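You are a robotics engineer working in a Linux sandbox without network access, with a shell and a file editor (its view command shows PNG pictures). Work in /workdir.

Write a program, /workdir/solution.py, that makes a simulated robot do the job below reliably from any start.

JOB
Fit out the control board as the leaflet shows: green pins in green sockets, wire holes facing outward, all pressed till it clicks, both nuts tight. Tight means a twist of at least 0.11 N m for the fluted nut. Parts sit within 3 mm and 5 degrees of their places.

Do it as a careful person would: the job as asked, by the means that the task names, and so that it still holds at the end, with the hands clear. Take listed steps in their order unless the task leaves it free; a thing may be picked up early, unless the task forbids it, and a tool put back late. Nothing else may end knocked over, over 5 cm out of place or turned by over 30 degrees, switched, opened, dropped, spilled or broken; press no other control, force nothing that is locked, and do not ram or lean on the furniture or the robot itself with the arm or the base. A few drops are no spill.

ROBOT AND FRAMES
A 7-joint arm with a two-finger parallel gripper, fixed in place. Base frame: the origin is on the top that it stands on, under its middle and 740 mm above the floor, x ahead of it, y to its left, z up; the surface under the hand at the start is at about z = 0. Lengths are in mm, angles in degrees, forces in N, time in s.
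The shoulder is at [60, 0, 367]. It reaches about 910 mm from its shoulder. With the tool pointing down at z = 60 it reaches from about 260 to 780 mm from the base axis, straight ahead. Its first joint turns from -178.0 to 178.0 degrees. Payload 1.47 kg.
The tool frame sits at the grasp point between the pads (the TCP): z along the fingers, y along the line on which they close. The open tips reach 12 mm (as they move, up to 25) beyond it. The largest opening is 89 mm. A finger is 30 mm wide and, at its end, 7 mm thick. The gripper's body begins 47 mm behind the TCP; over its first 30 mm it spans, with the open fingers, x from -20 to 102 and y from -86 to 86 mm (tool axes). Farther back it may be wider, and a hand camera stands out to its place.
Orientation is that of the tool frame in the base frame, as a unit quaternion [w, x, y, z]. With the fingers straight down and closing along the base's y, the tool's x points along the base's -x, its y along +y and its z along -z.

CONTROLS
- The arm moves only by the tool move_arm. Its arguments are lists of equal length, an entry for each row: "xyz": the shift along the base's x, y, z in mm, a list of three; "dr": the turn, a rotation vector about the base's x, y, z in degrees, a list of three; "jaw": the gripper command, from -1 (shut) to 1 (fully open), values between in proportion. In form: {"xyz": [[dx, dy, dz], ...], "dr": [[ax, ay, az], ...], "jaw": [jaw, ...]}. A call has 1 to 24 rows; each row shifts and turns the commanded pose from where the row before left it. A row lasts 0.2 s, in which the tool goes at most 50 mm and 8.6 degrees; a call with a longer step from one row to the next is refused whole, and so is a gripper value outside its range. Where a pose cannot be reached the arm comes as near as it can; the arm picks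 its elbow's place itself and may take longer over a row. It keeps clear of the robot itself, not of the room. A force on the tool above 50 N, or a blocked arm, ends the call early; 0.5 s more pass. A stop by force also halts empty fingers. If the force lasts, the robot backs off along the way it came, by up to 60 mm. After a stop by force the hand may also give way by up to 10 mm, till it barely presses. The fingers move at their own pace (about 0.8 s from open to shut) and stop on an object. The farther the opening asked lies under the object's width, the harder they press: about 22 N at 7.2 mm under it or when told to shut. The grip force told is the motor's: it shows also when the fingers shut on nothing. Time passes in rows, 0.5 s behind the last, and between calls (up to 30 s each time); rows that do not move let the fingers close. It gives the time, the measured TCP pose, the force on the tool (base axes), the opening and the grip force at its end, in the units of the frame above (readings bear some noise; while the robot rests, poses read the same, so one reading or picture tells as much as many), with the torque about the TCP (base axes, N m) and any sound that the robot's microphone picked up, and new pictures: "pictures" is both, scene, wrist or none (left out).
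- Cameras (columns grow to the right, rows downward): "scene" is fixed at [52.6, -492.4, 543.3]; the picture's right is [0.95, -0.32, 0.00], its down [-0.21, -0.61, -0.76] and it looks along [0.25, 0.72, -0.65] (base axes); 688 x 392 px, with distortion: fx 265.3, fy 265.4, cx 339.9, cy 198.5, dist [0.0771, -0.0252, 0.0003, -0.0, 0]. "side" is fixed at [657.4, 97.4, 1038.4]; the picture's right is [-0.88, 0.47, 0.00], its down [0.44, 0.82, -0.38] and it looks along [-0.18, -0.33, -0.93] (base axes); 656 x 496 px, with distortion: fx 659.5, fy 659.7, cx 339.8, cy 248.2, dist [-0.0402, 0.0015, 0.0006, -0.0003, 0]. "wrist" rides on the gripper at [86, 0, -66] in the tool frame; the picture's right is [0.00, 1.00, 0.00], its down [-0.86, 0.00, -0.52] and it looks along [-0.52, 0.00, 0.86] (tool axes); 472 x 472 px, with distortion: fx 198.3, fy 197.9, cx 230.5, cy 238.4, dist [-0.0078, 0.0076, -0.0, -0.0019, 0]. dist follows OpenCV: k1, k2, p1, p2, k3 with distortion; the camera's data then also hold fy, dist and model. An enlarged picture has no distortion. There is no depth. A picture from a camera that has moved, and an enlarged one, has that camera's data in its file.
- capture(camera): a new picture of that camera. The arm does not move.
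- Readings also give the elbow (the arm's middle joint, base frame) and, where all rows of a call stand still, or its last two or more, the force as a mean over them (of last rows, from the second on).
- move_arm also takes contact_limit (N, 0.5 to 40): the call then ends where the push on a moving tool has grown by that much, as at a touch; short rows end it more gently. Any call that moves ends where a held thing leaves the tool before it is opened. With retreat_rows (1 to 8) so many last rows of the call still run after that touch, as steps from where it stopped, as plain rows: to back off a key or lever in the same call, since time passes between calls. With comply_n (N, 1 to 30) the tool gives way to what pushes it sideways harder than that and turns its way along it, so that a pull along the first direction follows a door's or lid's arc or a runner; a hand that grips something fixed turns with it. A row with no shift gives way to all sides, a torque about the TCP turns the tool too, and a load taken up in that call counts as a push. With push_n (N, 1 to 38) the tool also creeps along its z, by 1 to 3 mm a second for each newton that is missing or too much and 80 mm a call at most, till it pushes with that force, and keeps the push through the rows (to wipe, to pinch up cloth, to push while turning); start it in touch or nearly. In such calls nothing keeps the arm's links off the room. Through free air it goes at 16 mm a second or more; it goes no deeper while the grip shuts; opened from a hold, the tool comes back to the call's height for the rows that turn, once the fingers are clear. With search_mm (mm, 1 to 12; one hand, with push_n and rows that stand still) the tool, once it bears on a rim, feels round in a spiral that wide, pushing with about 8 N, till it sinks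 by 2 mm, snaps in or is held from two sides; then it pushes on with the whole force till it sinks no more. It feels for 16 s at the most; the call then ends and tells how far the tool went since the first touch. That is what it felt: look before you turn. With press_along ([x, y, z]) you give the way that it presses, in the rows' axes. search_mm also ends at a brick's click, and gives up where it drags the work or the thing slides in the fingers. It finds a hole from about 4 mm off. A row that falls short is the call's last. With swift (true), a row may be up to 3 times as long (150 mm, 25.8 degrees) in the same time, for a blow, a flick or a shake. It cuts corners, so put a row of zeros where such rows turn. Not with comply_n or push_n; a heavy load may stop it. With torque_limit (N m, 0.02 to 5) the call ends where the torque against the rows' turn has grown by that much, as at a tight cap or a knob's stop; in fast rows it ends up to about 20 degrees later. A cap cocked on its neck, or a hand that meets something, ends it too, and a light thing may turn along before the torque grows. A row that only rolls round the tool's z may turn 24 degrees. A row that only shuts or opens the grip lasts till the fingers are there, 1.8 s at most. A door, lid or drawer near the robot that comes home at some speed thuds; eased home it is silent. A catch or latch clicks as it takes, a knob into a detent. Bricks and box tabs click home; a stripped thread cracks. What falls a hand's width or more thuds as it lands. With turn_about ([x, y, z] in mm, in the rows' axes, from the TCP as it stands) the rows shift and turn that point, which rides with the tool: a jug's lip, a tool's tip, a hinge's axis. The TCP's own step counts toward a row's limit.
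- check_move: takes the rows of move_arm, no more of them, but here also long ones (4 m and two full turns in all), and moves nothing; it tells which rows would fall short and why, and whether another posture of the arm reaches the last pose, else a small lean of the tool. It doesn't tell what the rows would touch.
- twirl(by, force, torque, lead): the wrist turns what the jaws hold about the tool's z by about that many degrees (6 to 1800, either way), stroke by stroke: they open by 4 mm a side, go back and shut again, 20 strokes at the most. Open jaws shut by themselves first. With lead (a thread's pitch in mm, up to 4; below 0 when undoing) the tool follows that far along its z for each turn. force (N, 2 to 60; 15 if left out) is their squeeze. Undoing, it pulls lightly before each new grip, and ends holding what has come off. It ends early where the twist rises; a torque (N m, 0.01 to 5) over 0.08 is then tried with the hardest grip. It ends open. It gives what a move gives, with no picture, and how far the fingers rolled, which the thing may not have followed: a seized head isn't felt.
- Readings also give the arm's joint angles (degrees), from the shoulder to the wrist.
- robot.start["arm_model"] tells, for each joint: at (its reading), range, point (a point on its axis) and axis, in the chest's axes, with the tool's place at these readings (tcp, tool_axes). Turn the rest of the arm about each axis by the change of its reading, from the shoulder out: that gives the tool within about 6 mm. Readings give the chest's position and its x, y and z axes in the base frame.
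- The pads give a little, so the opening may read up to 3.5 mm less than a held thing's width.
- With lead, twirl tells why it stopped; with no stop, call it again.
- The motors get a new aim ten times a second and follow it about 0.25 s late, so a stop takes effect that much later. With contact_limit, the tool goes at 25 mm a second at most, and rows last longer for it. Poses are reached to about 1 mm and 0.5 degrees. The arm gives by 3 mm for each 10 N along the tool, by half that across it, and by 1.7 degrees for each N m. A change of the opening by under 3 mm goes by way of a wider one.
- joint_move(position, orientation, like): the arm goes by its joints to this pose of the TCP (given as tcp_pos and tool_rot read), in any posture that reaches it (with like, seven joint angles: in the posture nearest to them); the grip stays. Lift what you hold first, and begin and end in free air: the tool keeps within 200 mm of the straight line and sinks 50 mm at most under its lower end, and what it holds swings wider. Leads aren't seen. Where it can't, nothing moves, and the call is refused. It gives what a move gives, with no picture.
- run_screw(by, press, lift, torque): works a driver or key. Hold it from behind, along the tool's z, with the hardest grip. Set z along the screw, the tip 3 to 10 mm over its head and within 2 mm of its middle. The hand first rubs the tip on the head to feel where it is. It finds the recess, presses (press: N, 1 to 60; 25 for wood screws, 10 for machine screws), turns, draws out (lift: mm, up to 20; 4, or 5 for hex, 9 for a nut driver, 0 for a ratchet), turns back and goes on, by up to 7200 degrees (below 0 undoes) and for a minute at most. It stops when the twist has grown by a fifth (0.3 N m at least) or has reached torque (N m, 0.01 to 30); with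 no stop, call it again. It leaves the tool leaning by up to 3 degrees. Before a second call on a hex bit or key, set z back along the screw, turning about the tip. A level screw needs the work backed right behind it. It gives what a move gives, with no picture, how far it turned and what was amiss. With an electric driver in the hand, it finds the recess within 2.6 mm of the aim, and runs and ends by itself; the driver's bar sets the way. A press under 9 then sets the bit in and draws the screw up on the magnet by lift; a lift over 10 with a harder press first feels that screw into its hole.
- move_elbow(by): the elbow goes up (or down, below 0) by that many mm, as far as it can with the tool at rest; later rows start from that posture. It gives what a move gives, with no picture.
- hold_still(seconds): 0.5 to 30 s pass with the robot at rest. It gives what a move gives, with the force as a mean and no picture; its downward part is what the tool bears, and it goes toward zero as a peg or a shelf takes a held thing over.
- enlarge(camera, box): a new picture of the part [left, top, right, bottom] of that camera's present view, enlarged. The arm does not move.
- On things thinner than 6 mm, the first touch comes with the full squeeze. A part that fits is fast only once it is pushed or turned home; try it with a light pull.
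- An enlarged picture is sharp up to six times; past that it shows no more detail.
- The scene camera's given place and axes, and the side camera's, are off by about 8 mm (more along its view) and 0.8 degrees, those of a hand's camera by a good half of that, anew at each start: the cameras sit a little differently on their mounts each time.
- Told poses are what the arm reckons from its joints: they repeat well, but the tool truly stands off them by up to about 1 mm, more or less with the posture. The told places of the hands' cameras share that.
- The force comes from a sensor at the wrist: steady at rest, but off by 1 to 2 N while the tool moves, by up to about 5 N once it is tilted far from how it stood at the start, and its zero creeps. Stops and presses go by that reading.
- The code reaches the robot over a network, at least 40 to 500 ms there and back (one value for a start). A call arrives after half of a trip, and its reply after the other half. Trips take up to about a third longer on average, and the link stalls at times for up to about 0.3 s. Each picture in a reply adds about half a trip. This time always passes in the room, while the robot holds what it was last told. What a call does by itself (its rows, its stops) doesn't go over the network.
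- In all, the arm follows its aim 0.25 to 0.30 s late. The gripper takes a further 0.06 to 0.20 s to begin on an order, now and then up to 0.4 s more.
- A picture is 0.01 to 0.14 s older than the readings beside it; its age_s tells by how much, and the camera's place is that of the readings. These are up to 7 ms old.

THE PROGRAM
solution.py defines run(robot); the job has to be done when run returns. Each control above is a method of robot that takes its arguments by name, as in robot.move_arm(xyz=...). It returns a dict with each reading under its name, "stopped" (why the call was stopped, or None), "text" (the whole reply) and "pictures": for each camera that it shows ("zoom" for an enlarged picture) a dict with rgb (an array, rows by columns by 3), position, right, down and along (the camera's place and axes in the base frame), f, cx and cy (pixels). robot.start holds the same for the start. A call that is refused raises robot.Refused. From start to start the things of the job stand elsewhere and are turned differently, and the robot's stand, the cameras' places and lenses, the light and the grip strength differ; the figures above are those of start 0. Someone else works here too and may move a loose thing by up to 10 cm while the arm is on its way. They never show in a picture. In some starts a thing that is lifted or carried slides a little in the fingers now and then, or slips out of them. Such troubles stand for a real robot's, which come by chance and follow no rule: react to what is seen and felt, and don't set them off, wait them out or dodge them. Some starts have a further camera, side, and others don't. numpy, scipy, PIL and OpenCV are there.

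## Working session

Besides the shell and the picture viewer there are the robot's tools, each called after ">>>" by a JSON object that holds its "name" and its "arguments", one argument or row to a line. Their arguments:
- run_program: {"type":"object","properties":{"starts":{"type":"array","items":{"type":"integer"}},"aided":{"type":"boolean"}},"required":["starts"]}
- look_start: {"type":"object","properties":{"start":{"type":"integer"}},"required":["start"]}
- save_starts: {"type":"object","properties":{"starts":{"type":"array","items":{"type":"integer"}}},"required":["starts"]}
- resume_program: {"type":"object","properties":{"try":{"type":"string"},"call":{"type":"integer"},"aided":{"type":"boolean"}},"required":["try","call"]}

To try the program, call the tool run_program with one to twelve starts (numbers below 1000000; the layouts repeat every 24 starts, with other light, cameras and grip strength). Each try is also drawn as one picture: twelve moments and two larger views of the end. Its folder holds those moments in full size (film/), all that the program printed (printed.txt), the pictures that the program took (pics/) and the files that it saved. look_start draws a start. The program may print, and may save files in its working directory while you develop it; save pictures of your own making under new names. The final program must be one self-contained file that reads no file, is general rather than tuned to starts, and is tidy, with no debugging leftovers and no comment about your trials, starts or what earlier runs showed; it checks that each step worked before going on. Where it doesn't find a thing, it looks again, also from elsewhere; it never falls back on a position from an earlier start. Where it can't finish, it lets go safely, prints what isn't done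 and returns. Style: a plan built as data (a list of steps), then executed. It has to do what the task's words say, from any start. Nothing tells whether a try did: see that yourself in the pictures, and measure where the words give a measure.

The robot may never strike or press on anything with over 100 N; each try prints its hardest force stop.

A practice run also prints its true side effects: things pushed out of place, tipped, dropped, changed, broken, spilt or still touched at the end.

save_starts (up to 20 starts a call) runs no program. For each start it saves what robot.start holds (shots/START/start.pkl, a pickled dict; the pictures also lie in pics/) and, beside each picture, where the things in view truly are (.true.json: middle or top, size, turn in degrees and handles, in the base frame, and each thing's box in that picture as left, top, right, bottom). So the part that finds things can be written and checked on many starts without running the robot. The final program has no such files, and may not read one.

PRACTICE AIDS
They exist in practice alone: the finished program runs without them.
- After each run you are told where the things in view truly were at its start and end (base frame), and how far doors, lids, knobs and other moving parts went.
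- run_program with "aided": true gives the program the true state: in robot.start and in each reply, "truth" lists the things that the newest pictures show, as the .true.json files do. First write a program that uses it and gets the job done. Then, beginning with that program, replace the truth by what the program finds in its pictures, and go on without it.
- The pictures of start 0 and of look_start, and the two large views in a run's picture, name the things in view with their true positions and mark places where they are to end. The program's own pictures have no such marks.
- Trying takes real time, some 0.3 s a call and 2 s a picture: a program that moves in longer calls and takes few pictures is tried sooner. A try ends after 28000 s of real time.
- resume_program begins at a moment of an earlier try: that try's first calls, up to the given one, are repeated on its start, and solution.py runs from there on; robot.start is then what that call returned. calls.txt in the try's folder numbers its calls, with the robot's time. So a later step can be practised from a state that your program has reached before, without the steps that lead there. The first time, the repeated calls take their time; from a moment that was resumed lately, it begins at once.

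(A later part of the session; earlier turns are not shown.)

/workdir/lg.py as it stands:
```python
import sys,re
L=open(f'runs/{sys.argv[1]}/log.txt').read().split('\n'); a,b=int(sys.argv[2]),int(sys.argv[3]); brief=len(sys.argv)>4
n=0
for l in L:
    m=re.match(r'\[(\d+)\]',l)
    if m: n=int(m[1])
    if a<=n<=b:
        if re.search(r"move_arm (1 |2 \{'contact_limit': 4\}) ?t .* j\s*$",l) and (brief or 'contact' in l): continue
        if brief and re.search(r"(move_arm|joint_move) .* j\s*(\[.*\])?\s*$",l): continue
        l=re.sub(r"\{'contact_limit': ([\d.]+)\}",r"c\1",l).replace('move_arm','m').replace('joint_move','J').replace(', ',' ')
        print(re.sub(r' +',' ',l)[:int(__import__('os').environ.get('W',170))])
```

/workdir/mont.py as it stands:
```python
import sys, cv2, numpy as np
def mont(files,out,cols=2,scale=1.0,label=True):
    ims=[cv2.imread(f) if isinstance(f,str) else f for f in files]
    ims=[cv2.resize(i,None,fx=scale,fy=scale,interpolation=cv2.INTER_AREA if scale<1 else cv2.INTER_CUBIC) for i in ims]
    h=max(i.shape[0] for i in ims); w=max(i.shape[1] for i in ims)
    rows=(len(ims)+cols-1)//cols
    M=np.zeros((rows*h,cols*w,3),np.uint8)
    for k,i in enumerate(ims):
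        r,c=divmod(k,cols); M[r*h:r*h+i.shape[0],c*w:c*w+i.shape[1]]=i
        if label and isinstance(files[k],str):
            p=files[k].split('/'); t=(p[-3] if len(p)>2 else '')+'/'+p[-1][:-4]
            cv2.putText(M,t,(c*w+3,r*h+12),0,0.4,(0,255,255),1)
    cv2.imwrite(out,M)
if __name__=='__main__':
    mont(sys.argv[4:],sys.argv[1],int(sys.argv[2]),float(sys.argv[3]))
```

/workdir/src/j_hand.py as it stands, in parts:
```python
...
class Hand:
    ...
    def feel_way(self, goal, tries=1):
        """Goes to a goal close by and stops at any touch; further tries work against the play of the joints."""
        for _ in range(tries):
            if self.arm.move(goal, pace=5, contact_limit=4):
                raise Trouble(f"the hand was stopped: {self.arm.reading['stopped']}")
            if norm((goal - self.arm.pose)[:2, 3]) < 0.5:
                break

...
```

```bash
cd /workdir && W=200 python3 lg.py 018_start0 496 516 | sed 's/stopped in row \([0-9]*\): the force on the tool changed.*/STOP\1/' | grep -v RED_FUSE| cut -c1-170; ls runs/018_start0/v0[45]* | sed -n '/v049/,/v056/p' | tr '\n' ' '; cd runs/018_start0; python3 ../../mont.py ../../tmp/a.png 3 0.9 v0496_RED_FUSE.jpg v0497_BOARD.jpg v0500_BOARD.jpg v051*BOARD.jpg v0554_RED_FUSE.jpg v0188_BOARD.jpg
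```

```text
[496] -- check_hold TRUE flat fuse d [ 1.21 -0.02 0.29] yaw -4.0 tilt 6 1s
[497] sight BOARD d [ 0.87 0.15 -0.21] [-0.1 -0. 0. ] q 0.70 a 0.79
[498] m 17 c4 t 725.9 [400.9 -201.7 62.8] F [0.4 0.4 -1.2] w 18.9 21.8 j 
[499] -- check_hold TRUE flat fuse d [1.24 0.13 0.3 ] yaw -4.0 tilt 6 1s
[500] sight BOARD d [-0.15 0.07 -0.32] [-0.03 -0.02 -0.02] q 0.70 a 0.67
[501] m 3 c4 t 727.9 [401.4 -202.7 57.8] F [0.4 0.5 -0.9] w 18.9 22.4 j 
[501] -- line_up home 49.6 19s
[502] m 18 c9 t 732.1 [402.7 -203.1 48.5] F [1.8 0.2 -1.0] w 18.9 21.9 j STOP18
[503] m 1 t 733.7 [402.4 -202.9 48.2] F [0.3 0.6 -1.0] w 25.9 0.2 j 
[504] m 6 c8 t 735.6 [391.9 -202.4 71.6] F [0.3 0.3 -1.1] w 25.9 0.1 j 
[505] m 4 t 737.1 [373.5 -200.0 131.6] F [0.1 0.7 -0.9] w 25.9 0.0 j 
[506] m 1 t 738.3 [373.5 -200.1 131.5] F [0.3 0.5 -1.0] w 0.0 17.5 j 
[507] J t 742.0 [419.9 -204.4 150.7] F [0.4 0.8 -0.8] w 0.0 17.7 j [-30 8 0 140 0 32 -26] 
[508] m 1 t 742.9 [419.8 -204.3 150.6] F [0.2 0.5 -1.0] w 0.0 17.2 j 
[509] sight BOARD d [-0.72 0.25 -0.46] [-0.04 -0. 0.09] q 0.74 a 0.56
[510] m 18 c4 t 747.5 [421.3 -204.0 71.0] F [0.3 0.6 -0.7] w 0.0 16.9 j 
[513] m 23 c14 t 754.9 [419.6 -204.2 53.2] F [0.2 0.5 -0.8] w 0.0 17.2 j 
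[514] m 6 c8 t 756.8 [419.5 -204.1 77.8] F [0.2 0.5 -1.0] w 0.0 17.0 j 
[515] m 4 t 758.2 [419.4 -204.0 143.5] F [0.5 0.5 -0.8] w 0.0 17.2 j 
[515] !! press_home TROUBLE the part did not click home
[515] !! attempt TROUBLE the part did not click home
[516] J t 759.6 [477.3 -266.7 255.2] F [0.4 0.5 -1.0] w 0.0 16.6 j [-29 1 -4 133 0 30 0] 
runs/018_start0/v0496_RED_FUSE.jpg runs/018_start0/v0497_BOARD.jpg runs/018_start0/v0499_RED_FUSE.jpg runs/018_start0/v0500_BOARD.jpg runs/018_start0/v0509_BOARD.jpg runs/018_start0/v0519_BOARD.jpg runs/018_start0/v0554_RED_FUSE.jpg runs/018_start0/v0554_s_RED_FUSE.jpg runs/018_start0/v0558_BOARD.jpg runs/018_start0/v0590_s_RED_FUSE.jpg runs/018_start0/v0594_BOARD.jpg [ WARN:0@0.014] global loadsave.cpp:275 findDecoder imread_('v0188_BOARD.jpg'): can't open/read file: check file path/integrity
Traceback (most recent call last):
  File "/workdir/runs/018_start0/../../mont.py", line 15, in <module>
    mont(sys.argv[4:],sys.argv[1],int(sys.argv[2]),float(sys.argv[3]))
    ~~~~^^^^^^^^^^^^^^^^^^^^^^^^^^^^^^^^^^^^^^^^^^^^^^^^^^^^^^^^^^^^^^
  File "/workdir/runs/018_start0/../../mont.py", line 4, in mont
    ims=[cv2.resize(i,None,fx=scale,fy=scale,interpolation=cv2.INTER_AREA if scale<1 else cv2.INTER_CUBIC) for i in ims]
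         ~~~~~~~~~~^^^^^^^^^^^^^^^^^^^^^^^^^^^^^^^^^^^^^^^^^^^^^^^^^^^^^^^^^^^^^^^^^^^^^^^^^^^^^^^^^^^^^^^
cv2.error: OpenCV(4.12.0) /io/opencv/modules/imgproc/src/resize.cpp:4208: error: (-215:Assertion failed) !ssize.empty() in function 'resize'
```

View /workdir/tmp/a.png

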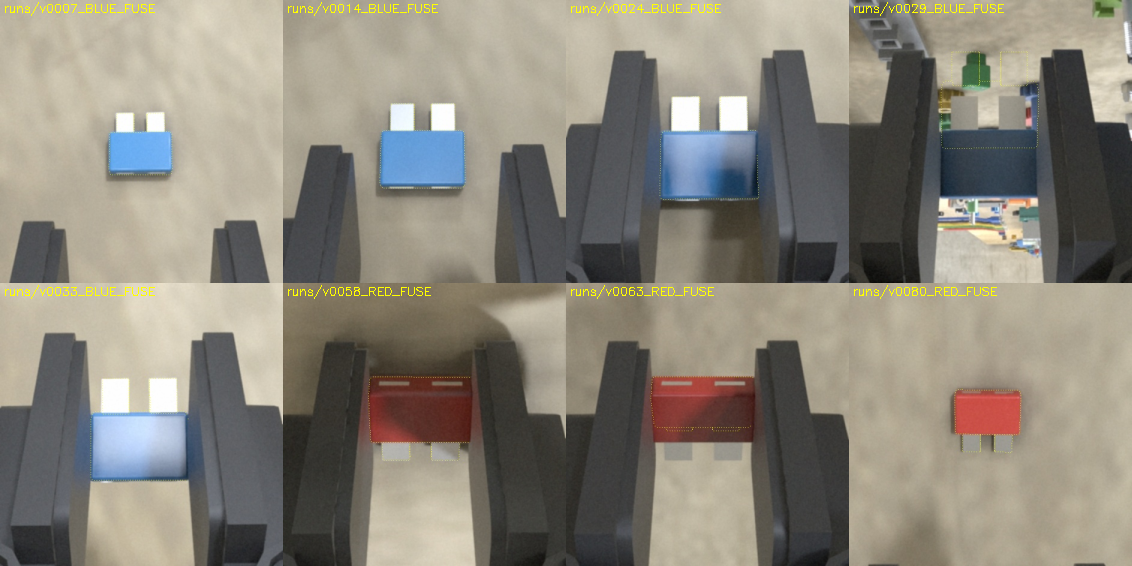

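```bash
cd /workdir/runs/018_start0; python3 ../../mont.py ../../tmp/a.png 3 0.9 v0499_RED_FUSE.jpg v0497_BOARD.jpg v0500_BOARD.jpg v0509_BOARD.jpg v0554_RED_FUSE.jpg v0176_BOARD.jpg
```

```text
(no output)
```

View /workdir/tmp/a.png

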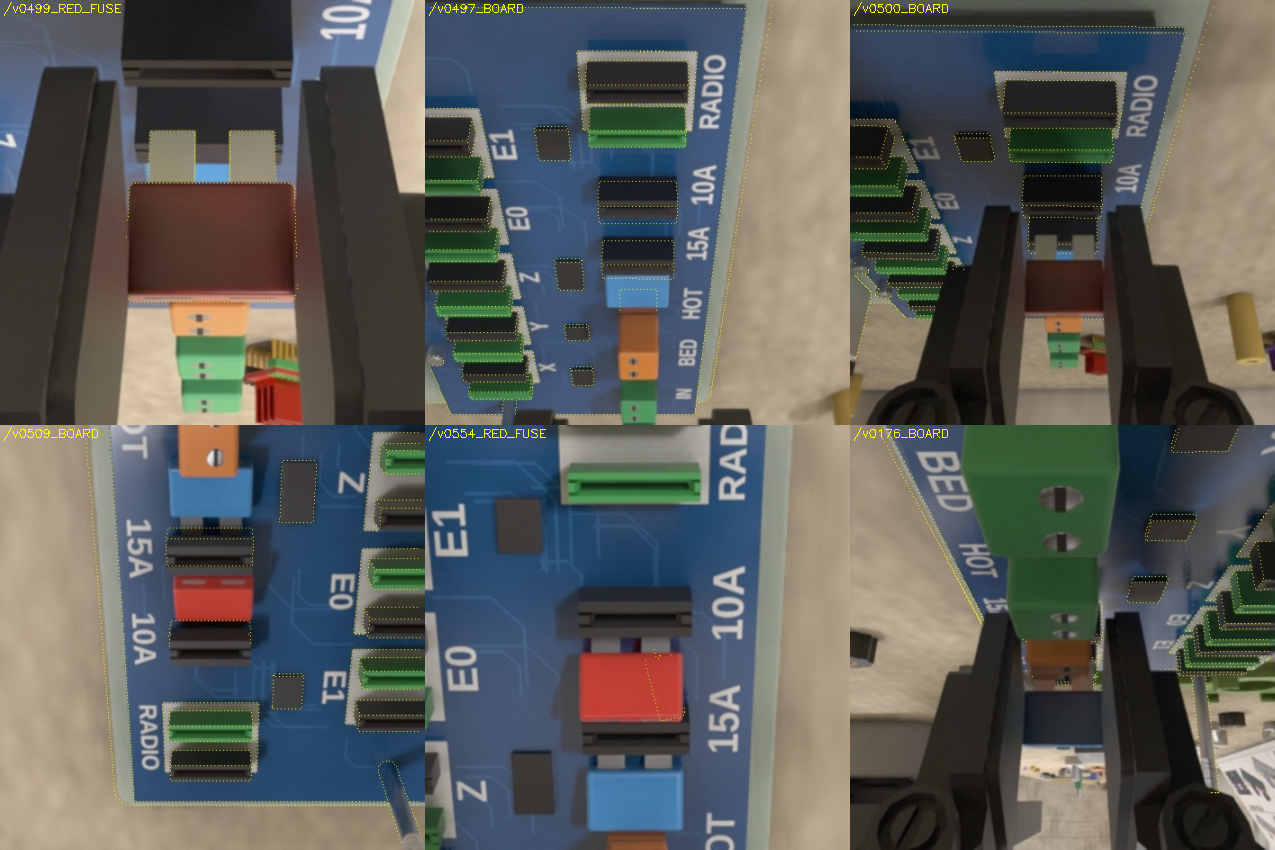

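```bash
cd /workdir; W=200 python3 lg.py 018_start1 0 420 b | grep -v "sight BOARD\|-- recover\|no red fuse\|no blue fuse\|attempt TROUBLE" | sed 's/stopped in row \([0-9]*\): the force on the tool changed.*/STOP\1/; s/the hand was stopped: //' | cut -c1-150 | head -150
```

```text
[3] -- choose terminal block in IN: at [ 393.46 -159.29 12.08] lean 0/0 w 11.9 area 196 0s
[3] -- choose terminal block in BED: at [ 393.46 -159.29 12.08] lean 0/0 w 11.9 area 196 0s
[3] -- choose terminal block in HOT: at [ 587.94 -146.86 12.1 ] lean 0/0 w 11.9 area 196 0s
[3] ===== terminal block in IN
[3] -- choose terminal block in IN: at [ 393.46 -159.29 12.08] lean 0/0 w 11.9 area 196 0s
[7] enlarge keys ['stopped' 'text' '5.98 times; it has an f cx and cy of its own' 'truth' 'pictures']
[7] sight GREEN_TERMINAL d [-1.24 -0.19 -0.01] [-0. -0.01 0.11] q 0.83 a 0.90
[7] search GREEN_TERMINAL 1 at [ 392.24 -159.49 12.07] yaw 118 tilt 0 q 0.83 a 0.90 0.1s
[7] sight GREEN_TERMINAL d [ 0.25 -0.48 -0.79] [-0.41 -0.33 0.13] q 0.87 a 0.90
[7] -- look_again flip q 0.83/0.61 a 0.90/0.72 yaw 118 TRUE terminal block d [ 0.77 -0.51 -0.07] yaw 118.0 tilt 0 1s
[9] sight GREEN_TERMINAL d [-0.19 0.17 -0.08] [ 0.01 -0.02 -0.04] q 0.83 a 0.91
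[9] -- look_again flip q 0.83/0.63 a 0.91/0.74 yaw 118 TRUE terminal block d [ 0.96 -0.68 0.01] yaw 118.0 tilt 0 1s
[15] sight GREEN_TERMINAL d [ 0.14 -0.17 0. ] [-0. 0. 0.59] q 0.58 a 0.92
[15] sight GREEN_TERMINAL d [-0.33 0.73 0.61] [ 0.29 0.04 -0.16] q 0.61 a 0.90
[15] -- close_on vs plan [-0.26 0.04 -0.86 0. -0.04 -0.59] bias [ 0.8 0.05 -0.61] z 0.4 TRUE terminal block d [ 0.22 -1.3 0.01] yaw 119.0 tilt 0 4s
[20] sight GREEN_TERMINAL d [-0.01 -0.02 -0.01] [-0. -0. 0.] q 0.59 a 0.66
[20] sight GREEN_TERMINAL d [ 1.75 -0.25 -1.3 ] [-0.7 -1.06 0.12] q 0.62 a 0.69
[20] sight GREEN_TERMINAL d [ 2.25 0.04 -1.7 ] [ 0.83 -0.9 -0.09] q 0.66 a 0.70
[20] -- check_hold TRUE terminal block d [ 1.46 -0.7 -0.65] yaw 177.0 tilt 0 1s
[23] sight GREEN_TERMINAL d [-0.02 -0.02 -0.02] [-0. 0. 0.] q 0.64 a 0.76
[23] sight GREEN_TERMINAL d [ 0.99 -0.03 -0.78] [ 0.02 -0.13 -0.2 ] q 0.59 a 0.78
[23] sight GREEN_TERMINAL d [ 9.04 -0.47 -6.84] [-0.21 -3.62 -0.04] q 0.75 a 0.78
[23] -- check_hold SLID [-9.09 0. 6.78][ 0.02 -3.62 0.04] TRUE terminal block d [-8.61 0.45 6.23] yaw 177.0 tilt 0 1s
[27] -- line_up home 53.1 14s
[28] m 21 c9 t 47.3 [566.7 -275.6 54.3] F [0.0 0.1 0.9] w 12.0 21.5 j STOP18
[39] m 24 c14 t 70.3 [573.3 -276.5 62.1] F [-1.0 0.7 1.9] w 0.0 21.7 j STOP24
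[41] !! press_home TROUBLE the part did not click home
[45] -- choose terminal block in IN: at [ 573.58 -275.33 28.3 ] lean 0/0 w 11.9 area 196 0s
[49] sight GREEN_TERMINAL d [-2.7 -0.15 -0.01] [ 0. -0.01 -0.37] q 0.24 a 0.47
[49] search GREEN_TERMINAL 5 at [ 566.59 -274.99 8.2 ] yaw -15 tilt 90 q 0.00 a 0.98 0.3s
[49] sight GREEN_TERMINAL d [-0.73 0.58 -0.18] [ 2.84 -1.03 -0.14] q 0.16 a 0.50
[49] !! look_again TROUBLE the green terminal block is not where it was expected
[64] search GREEN_TERMINAL 5 at [ 333.92 -370.31 6.5 ] yaw 159 tilt 90 q 0.04 a 0.31 0.5s
[65] search GREEN_TERMINAL 5 at [ 339.69 -319.32 6.5 ] yaw -123 tilt 90 q 0.14 a 0.23 0.4s
[84] search GREEN_TERMINAL 5 at [ 335.78 -315.65 8.2 ] yaw 153 tilt 90 q 0.05 a 0.23 0.4s
[87] -- seek green terminal block 23s
[87] -- choose terminal block in IN: at [ 208.92 -250.07 12.09] lean 0/0 w 15.4 area 154 0s
[91] sight GREEN_TERMINAL d [-2.14 -0.44 -0.05] [-0.03 -0.04 2.01] q 0.80 a 0.87
[91] search GREEN_TERMINAL 1 at [ 206.83 -250.5 11.96] yaw -122 tilt 0 q 0.81 a 0.87 0.2s
[91] sight GREEN_TERMINAL d [ 0.64 -0.41 -1.55] [-0.1 -0.29 0.3 ] q 0.85 a 0.88
[91] -- look_again flip q 0.81/0.56 a 0.87/0.59 yaw -123 TRUE terminal block d [ 0.22 -0.48 -0.03] yaw -122.0 tilt 0 1s
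[93] sight GREEN_TERMINAL d [ 0.08 -0.15 -0.19] [-0.01 -0.02 0.22] q 0.86 a 0.90
[93] -- look_again flip q 0.87/0.64 a 0.90/0.58 yaw -122 TRUE terminal block d [ 0.13 -0.33 0.15] yaw -122.0 tilt 0 1s
[97] sight GREEN_TERMINAL d [-0.56 0.36 -0. ] [ 0. -0. -0.35] q 0.57 a 0.87
[97] sight GREEN_TERMINAL d [ 0.78 -0.49 -0.6 ] [-0.8 -1.32 -0.01] q 0.62 a 0.88
[97] -- close_on vs plan [ 0.6 0. -0.61 -0. -0.07 0.35] bias [-0.92 0. 0.6 ] z 0.2 TRUE terminal block d [ 1.47 -1.05 0.16] yaw -122.0 tilt 0 3s
[102] sight GREEN_TERMINAL d [ 0.01 0. -0. ] [ 0.01 -0. -0. ] q 0.61 a 0.80
[102] sight GREEN_TERMINAL d [ 0.01 -0.09 -0.1 ] [ 0.29 -0.05 0.01] q 0.62 a 0.82
[102] sight GREEN_TERMINAL d [ 0.04 -0.1 -0.11] [ 0.29 -0.22 0.19] q 0.62 a 0.82
[102] -- check_hold TRUE terminal block d [ 0.64 -0.34 0.31] yaw 178.0 tilt 0 1s
[104] m 16 c4 t 161.2 [573.9 -276.4 65.4] F [0.4 0.1 0.5] w 15.6 21.2 j STOP16
[104] !! line_up TROUBLE STOP16
[108] sight GREEN_TERMINAL d [-0. 0.01 0. ] [0. 0.01 0. ] q 0.64 a 0.88
[108] sight GREEN_TERMINAL d [-0.07 0.06 0.04] [0.2 0.4 0.1] q 0.65 a 0.89
[108] sight GREEN_TERMINAL d [-0.01 0.17 0.04] [0.79 0.05 0.88] q 0.67 a 0.90
[108] -- check_hold TRUE terminal block d [ 1.12 -0.58 -0.2 ] yaw -122.0 tilt 0 1s
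[111] m 16 c2.5 t 180.8 [207.7 -251.1 29.9] F [0.0 0.0 0.2] w 15.6 20.6 j STOP13
[115] sight GREEN_TERMINAL d [ 0.54 0.41 -0.05] [-0.03 -0.05 -0.09] q 0.82 a 0.87
[115] search GREEN_TERMINAL 1 at [ 207.35 -250.21 11.95] yaw -123 tilt 0 q 0.82 a 0.87 0.2s
[115] sight GREEN_TERMINAL d [ 0.55 -0.32 -1.24] [-0.21 -0.37 0.16] q 0.87 a 0.88
[115] -- look_again flip q 0.83/0.58 a 0.87/0.61 yaw -123 TRUE terminal block d [ 0.59 -0.75 0.21] yaw -122.0 tilt 0 1s
[115] -- set_down 13s
[119] -- choose terminal block in IN: at [ 207.41 -250.25 11.79] lean 0/0 w 15.4 area 154 0s
[123] sight GREEN_TERMINAL d [-0.15 0.08 -0.04] [-0.02 -0.03 0.05] q 0.83 a 0.87
[123] search GREEN_TERMINAL 1 at [ 207.15 -250.12 11.97] yaw -123 tilt 0 q 0.82 a 0.87 0.2s
[123] sight GREEN_TERMINAL d [ 0.5 -0.28 -1.15] [ 0.01 -0.23 0.17] q 0.87 a 0.87
[123] -- look_again flip q 0.84/0.62 a 0.87/0.59 yaw -122 TRUE terminal block d [ 0.75 -0.82 0.25] yaw -122.0 tilt 0 1s
[125] sight GREEN_TERMINAL d [-0.14 -0.01 -0.2 ] [-0.01 -0.01 0.18] q 0.86 a 0.89
[125] -- look_again flip q 0.87/0.65 a 0.89/0.58 yaw -122 TRUE terminal block d [ 0.89 -0.82 0.45] yaw -122.0 tilt 0 1s
[131] sight GREEN_TERMINAL d [ 0.33 -0.18 -0. ] [ 0. 0. -0.07] q 0.59 a 0.91
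[131] sight GREEN_TERMINAL d [ 0.26 -0.16 -0.25] [0.11 0.1 0.02] q 0.62 a 0.92
[131] -- close_on vs plan [-1.27 0.02 -0.45 -0. 0.38 0.07] bias [-0.3 0.01 0.25] z -0.1 TRUE terminal block d [ 0.35 -0.97 0.45] yaw -122.0 tilt 0 4s
[136] sight GREEN_TERMINAL d [ 0.02 -0.01 0.01] [ 0. 0. -0.] q 0.59 a 0.82
[136] sight GREEN_TERMINAL d [ 0.01 -0.32 -0.16] [-0.91 0.04 -0.01] q 0.62 a 0.81
[136] sight GREEN_TERMINAL d [ 0.02 -0.33 -0.16] [-0.95 0.03 0.02] q 0.65 a 0.81
[136] -- check_hold TRUE terminal block d [ 0.66 -0.13 0.26] yaw 177.0 tilt 0 1s
[138] m 16 c4 t 225.4 [573.2 -273.7 65.1] F [0.1 0.5 0.8] w 15.6 17.5 j STOP16
[138] !! line_up TROUBLE STOP16
[142] sight GREEN_TERMINAL d [0.02 0.01 0.01] [-0. 0. -0.] q 0.64 a 0.91
[142] sight GREEN_TERMINAL d [ 0.18 -0.08 -0.06] [-0.49 -0.73 -0. ] q 0.66 a 0.88
[142] sight GREEN_TERMINAL d [ 0.24 0.08 -0.03] [ 0.34 -1.26 1.05] q 0.69 a 0.88
[142] -- check_hold TRUE terminal block d [ 0.09 -0.4 -0.48] yaw -122.0 tilt 0 1s
[145] m 15 c2.5 t 244.9 [206.1 -249.6 29.9] F [-0.4 0.1 0.2] w 15.6 17.5 j STOP13
[149] sight GREEN_TERMINAL d [ 0.13 0.53 -0.05] [-0.03 -0.04 -0.44] q 0.85 a 0.88
[149] search GREEN_TERMINAL 1 at [ 207.04 -249.53 11.94] yaw -123 tilt 0 q 0.83 a 0.88 0.2s
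[149] sight GREEN_TERMINAL d [ 0.4 -0.23 -0.85] [-0.09 -0.26 0.1 ] q 0.87 a 0.88
[149] -- look_again flip q 0.85/0.64 a 0.88/0.60 yaw -123 TRUE terminal block d [ 0.76 -0.35 0.51] yaw -123.0 tilt 0 1s
[149] -- set_down 13s
[153] -- choose terminal block in IN: at [ 207.24 -249.65 11.49] lean 0/0 w 15.4 area 154 0s
[157] sight GREEN_TERMINAL d [ 0.06 0.02 -0.05] [-0.02 -0.04 0.03] q 0.85 a 0.88
[157] search GREEN_TERMINAL 1 at [ 207.09 -249.49 11.96] yaw -123 tilt 0 q 0.82 a 0.88 0.2s
[157] sight GREEN_TERMINAL d [ 0.39 -0.25 -0.91] [-0.04 -0.13 0.01] q 0.87 a 0.88
[157] -- look_again flip q 0.85/0.64 a 0.88/0.59 yaw -123 TRUE terminal block d [ 0.7 -0.36 0.56] yaw -123.0 tilt 0 1s
[159] sight GREEN_TERMINAL d [ 0.18 -0.04 -0.07] [-0.01 -0.02 0.09] q 0.88 a 0.90
[159] -- look_again flip q 0.88/0.67 a 0.90/0.58 yaw -123 TRUE terminal block d [ 0.52 -0.32 0.62] yaw -123.0 tilt 0 1s
[164] sight GREEN_TERMINAL d [-0.15 0.13 -0. ] [ 0. 0. -0.42] q 0.59 a 0.89
[164] sight GREEN_TERMINAL d [ 0.2 -0.12 -0.25] [ 0.44 0.44 -0.05] q 0.61 a 0.92
[164] -- close_on vs plan [-0.57 0.03 -0.28 -0. -0.19 0.42] bias [-0.23 0.01 0.25] z -0.2 TRUE terminal block d [ 0.79 -0.27 0.62] yaw -123.0 tilt 0 3
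[169] sight GREEN_TERMINAL d [-0. -0.01 0.01] [0. 0. 0.] q 0.60 a 0.82
[169] sight GREEN_TERMINAL d [-0.01 -0.26 -0.1 ] [-1.19 0.07 -0. ] q 0.63 a 0.80
[169] sight GREEN_TERMINAL d [-0.14 -0.23 -0.07] [-1.2 0.83 -0.74] q 0.66 a 0.81
[169] -- check_hold TRUE terminal block d [ 0.64 -0.47 0.51] yaw 178.0 tilt 1 1s
[171] m 16 c4 t 289.3 [574.4 -275.4 65.0] F [-0.7 0.3 0.8] w 15.6 19.6 j STOP16
[171] !! line_up TROUBLE STOP16
[175] sight GREEN_TERMINAL d [ 0. -0.01 0.01] [-0. 0. 0.] q 0.63 a 0.92
[175] sight GREEN_TERMINAL d [ 0.09 -0.07 0.02] [-0.62 -0.88 0.08] q 0.65 a 0.89
[175] sight GREEN_TERMINAL d [0.16 0.06 0.03] [ 0.09 -1.33 0.97] q 0.67 a 0.89
[175] -- check_hold TRUE terminal block d [ 0.8 -0.45 -0.33] yaw -122.0 tilt 0 1s
[178] m 16 c2.5 t 308.7 [206.8 -249.6 30.0] F [-0.6 -0.2 0.6] w 15.6 19.7 j STOP12
[182] sight GREEN_TERMINAL d [-0.07 0.02 -0.05] [-0.02 -0.03 0.44] q 0.86 a 0.88
[182] search GREEN_TERMINAL 1 at [ 207.14 -249.49 11.95] yaw -122 tilt 0 q 0.83 a 0.87 0.2s
[182] sight GREEN_TERMINAL d [ 0.38 -0.22 -0.83] [ 0.05 -0.02 0.07] q 0.87 a 0.88
[182] -- look_again flip q 0.86/0.65 a 0.88/0.60 yaw -122 TRUE terminal block d [ 0.59 -0.35 0.68] yaw -122.0 tilt 0 1s
[182] -- set_down 14s
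[186] -- choose terminal block in IN: at [ 207.41 -249.65 11.32] lean 0/0 w 15.4 area 154 0s
[190] sight GREEN_TERMINAL d [-0.03 0.27 -0.05] [-0.02 -0.02 -0.06] q 0.85 a 0.87
[190] search GREEN_TERMINAL 1 at [ 207.08 -249.21 11.97] yaw -122 tilt 0 q 0.81 a 0.87 0.2s
[190] sight GREEN_TERMINAL d [ 0.43 -0.25 -0.98] [ 0.05 -0.03 0.13] q 0.86 a 0.88
[190] -- look_again flip q 0.85/0.63 a 0.88/0.59 yaw -122 TRUE terminal block d [ 0.62 -0.62 0.72] yaw -122.0 tilt 0 1s
[192] sight GREEN_TERMINAL d [-0.01 -0.13 -0.06] [-0. -0.01 0.07] q 0.88 a 0.90
[192] -- look_again flip q 0.88/0.67 a 0.90/0.58 yaw -122 TRUE terminal block d [ 0.62 -0.48 0.78] yaw -122.0 tilt 0 1s
[198] sight GREEN_TERMINAL d [ 0.01 -0.03 0. ] [ 0.01 0. -0.45] q 0.60 a 0.89
[198] sight GREEN_TERMINAL d [-0.02 0.03 0.01] [0.17 0.13 0.03] q 0.64 a 0.90
[198] -- close_on vs plan [-0.13 -0.02 -0.05 -0. 0.11 0.45] bias [ 0.04 0.01 -0.02] z -0.4 TRUE terminal block d [-0.16 -0.09 0.78] yaw -122.0 tilt 0 
[203] sight GREEN_TERMINAL d [-0.01 0.02 -0.03] [-0. 0. 0.] q 0.61 a 0.80
[203] sight GREEN_TERMINAL d [-0.01 -0.29 -0.21] [-0.97 0.02 0.12] q 0.63 a 0.80
[203] sight GREEN_TERMINAL d [-0.13 -0.26 -0.18] [-0.98 0.75 -0.54] q 0.64 a 0.81
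[203] -- check_hold TRUE terminal block d [0.84 0.15 0.16] yaw 178.0 tilt 0 1s
[205] m 17 c4 t 353.8 [575.1 -275.3 65.0] F [-0.4 0.1 0.9] w 15.6 18.3 j STOP17
[205] !! line_up TROUBLE STOP17
[209] sight GREEN_TERMINAL d [-0.02 0.01 -0.03] [-0.01 0. 0. ] q 0.65 a 0.89
[209] sight GREEN_TERMINAL d [ 0.14 -0.09 -0.12] [-0.48 -0.57 0.1 ] q 0.66 a 0.89
[209] sight GREEN_TERMINAL d [ 0.19 0.03 -0.1 ] [ 0.15 -0.98 0.86] q 0.67 a 0.89
[209] -- check_hold TRUE terminal block d [ 0.62 -0.11 -0.01] yaw -122.0 tilt 0 1s
[212] m 16 c2.5 t 373.3 [207.3 -249.9 29.9] F [-0.4 -0.1 0.8] w 15.6 18.4 j STOP12
[216] sight GREEN_TERMINAL d [-0.05 -0.04 -0.03] [-0. -0. 0.85] q 0.86 a 0.89
[216] search GREEN_TERMINAL 1 at [ 206.99 -249.35 11.95] yaw -121 tilt 0 q 0.84 a 0.89 0.2s
[216] sight GREEN_TERMINAL d [ 0.22 -0.11 -0.45] [0.14 0.04 0.1 ] q 0.86 a 0.89
[216] -- look_again flip q 0.86/0.65 a 0.89/0.60 yaw -121 TRUE terminal block d [-0.33 -0.44 0.81] yaw -121.0 tilt 0 1s
[216] -- set_down 12s
[220] -- choose terminal block in IN: at [ 207.33 -249.56 11.19] lean 0/0 w 15.4 area 154 0s
[224] sight GREEN_TERMINAL d [-0.07 -0.16 -0.04] [-0.01 -0.02 0.02] q 0.86 a 0.87
[224] search GREEN_TERMINAL 1 at [ 206.88 -249.52 11.96] yaw -121 tilt 0 q 0.83 a 0.87 0.2s
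[224] sight GREEN_TERMINAL d [ 0.28 -0.15 -0.59] [ 0.11 -0.02 0.08] q 0.86 a 0.88
[224] -- look_again flip q 0.86/0.65 a 0.87/0.59 yaw -121 TRUE terminal block d [-0.25 -0.28 0.86] yaw -121.0 tilt 0 1s
[226] sight GREEN_TERMINAL d [-0.09 0.07 -0.01] [ 0. -0.01 -0.01] q 0.89 a 0.89
[226] -- look_again flip q 0.89/0.68 a 0.89/0.59 yaw -121 TRUE terminal block d [-0.16 -0.35 0.87] yaw -121.0 tilt 0 1s
[232] sight GREEN_TERMINAL d [ 0.33 -0.2 0. ] [ 0. 0. -0.4] q 0.60 a 0.90
[232] sight GREEN_TERMINAL d [ 0.04 -0.01 0.08] [-0.57 -1.13 0.03] q 0.65 a 0.89
[232] -- close_on vs plan [-0.13 -0.01 0.11 -0. -0.13 0.4 ] bias [-0.04 0.01 -0.08] z -0.5 TRUE terminal block d [ 0.17 -0.71 0.86] yaw -121.0 tilt 0 
```

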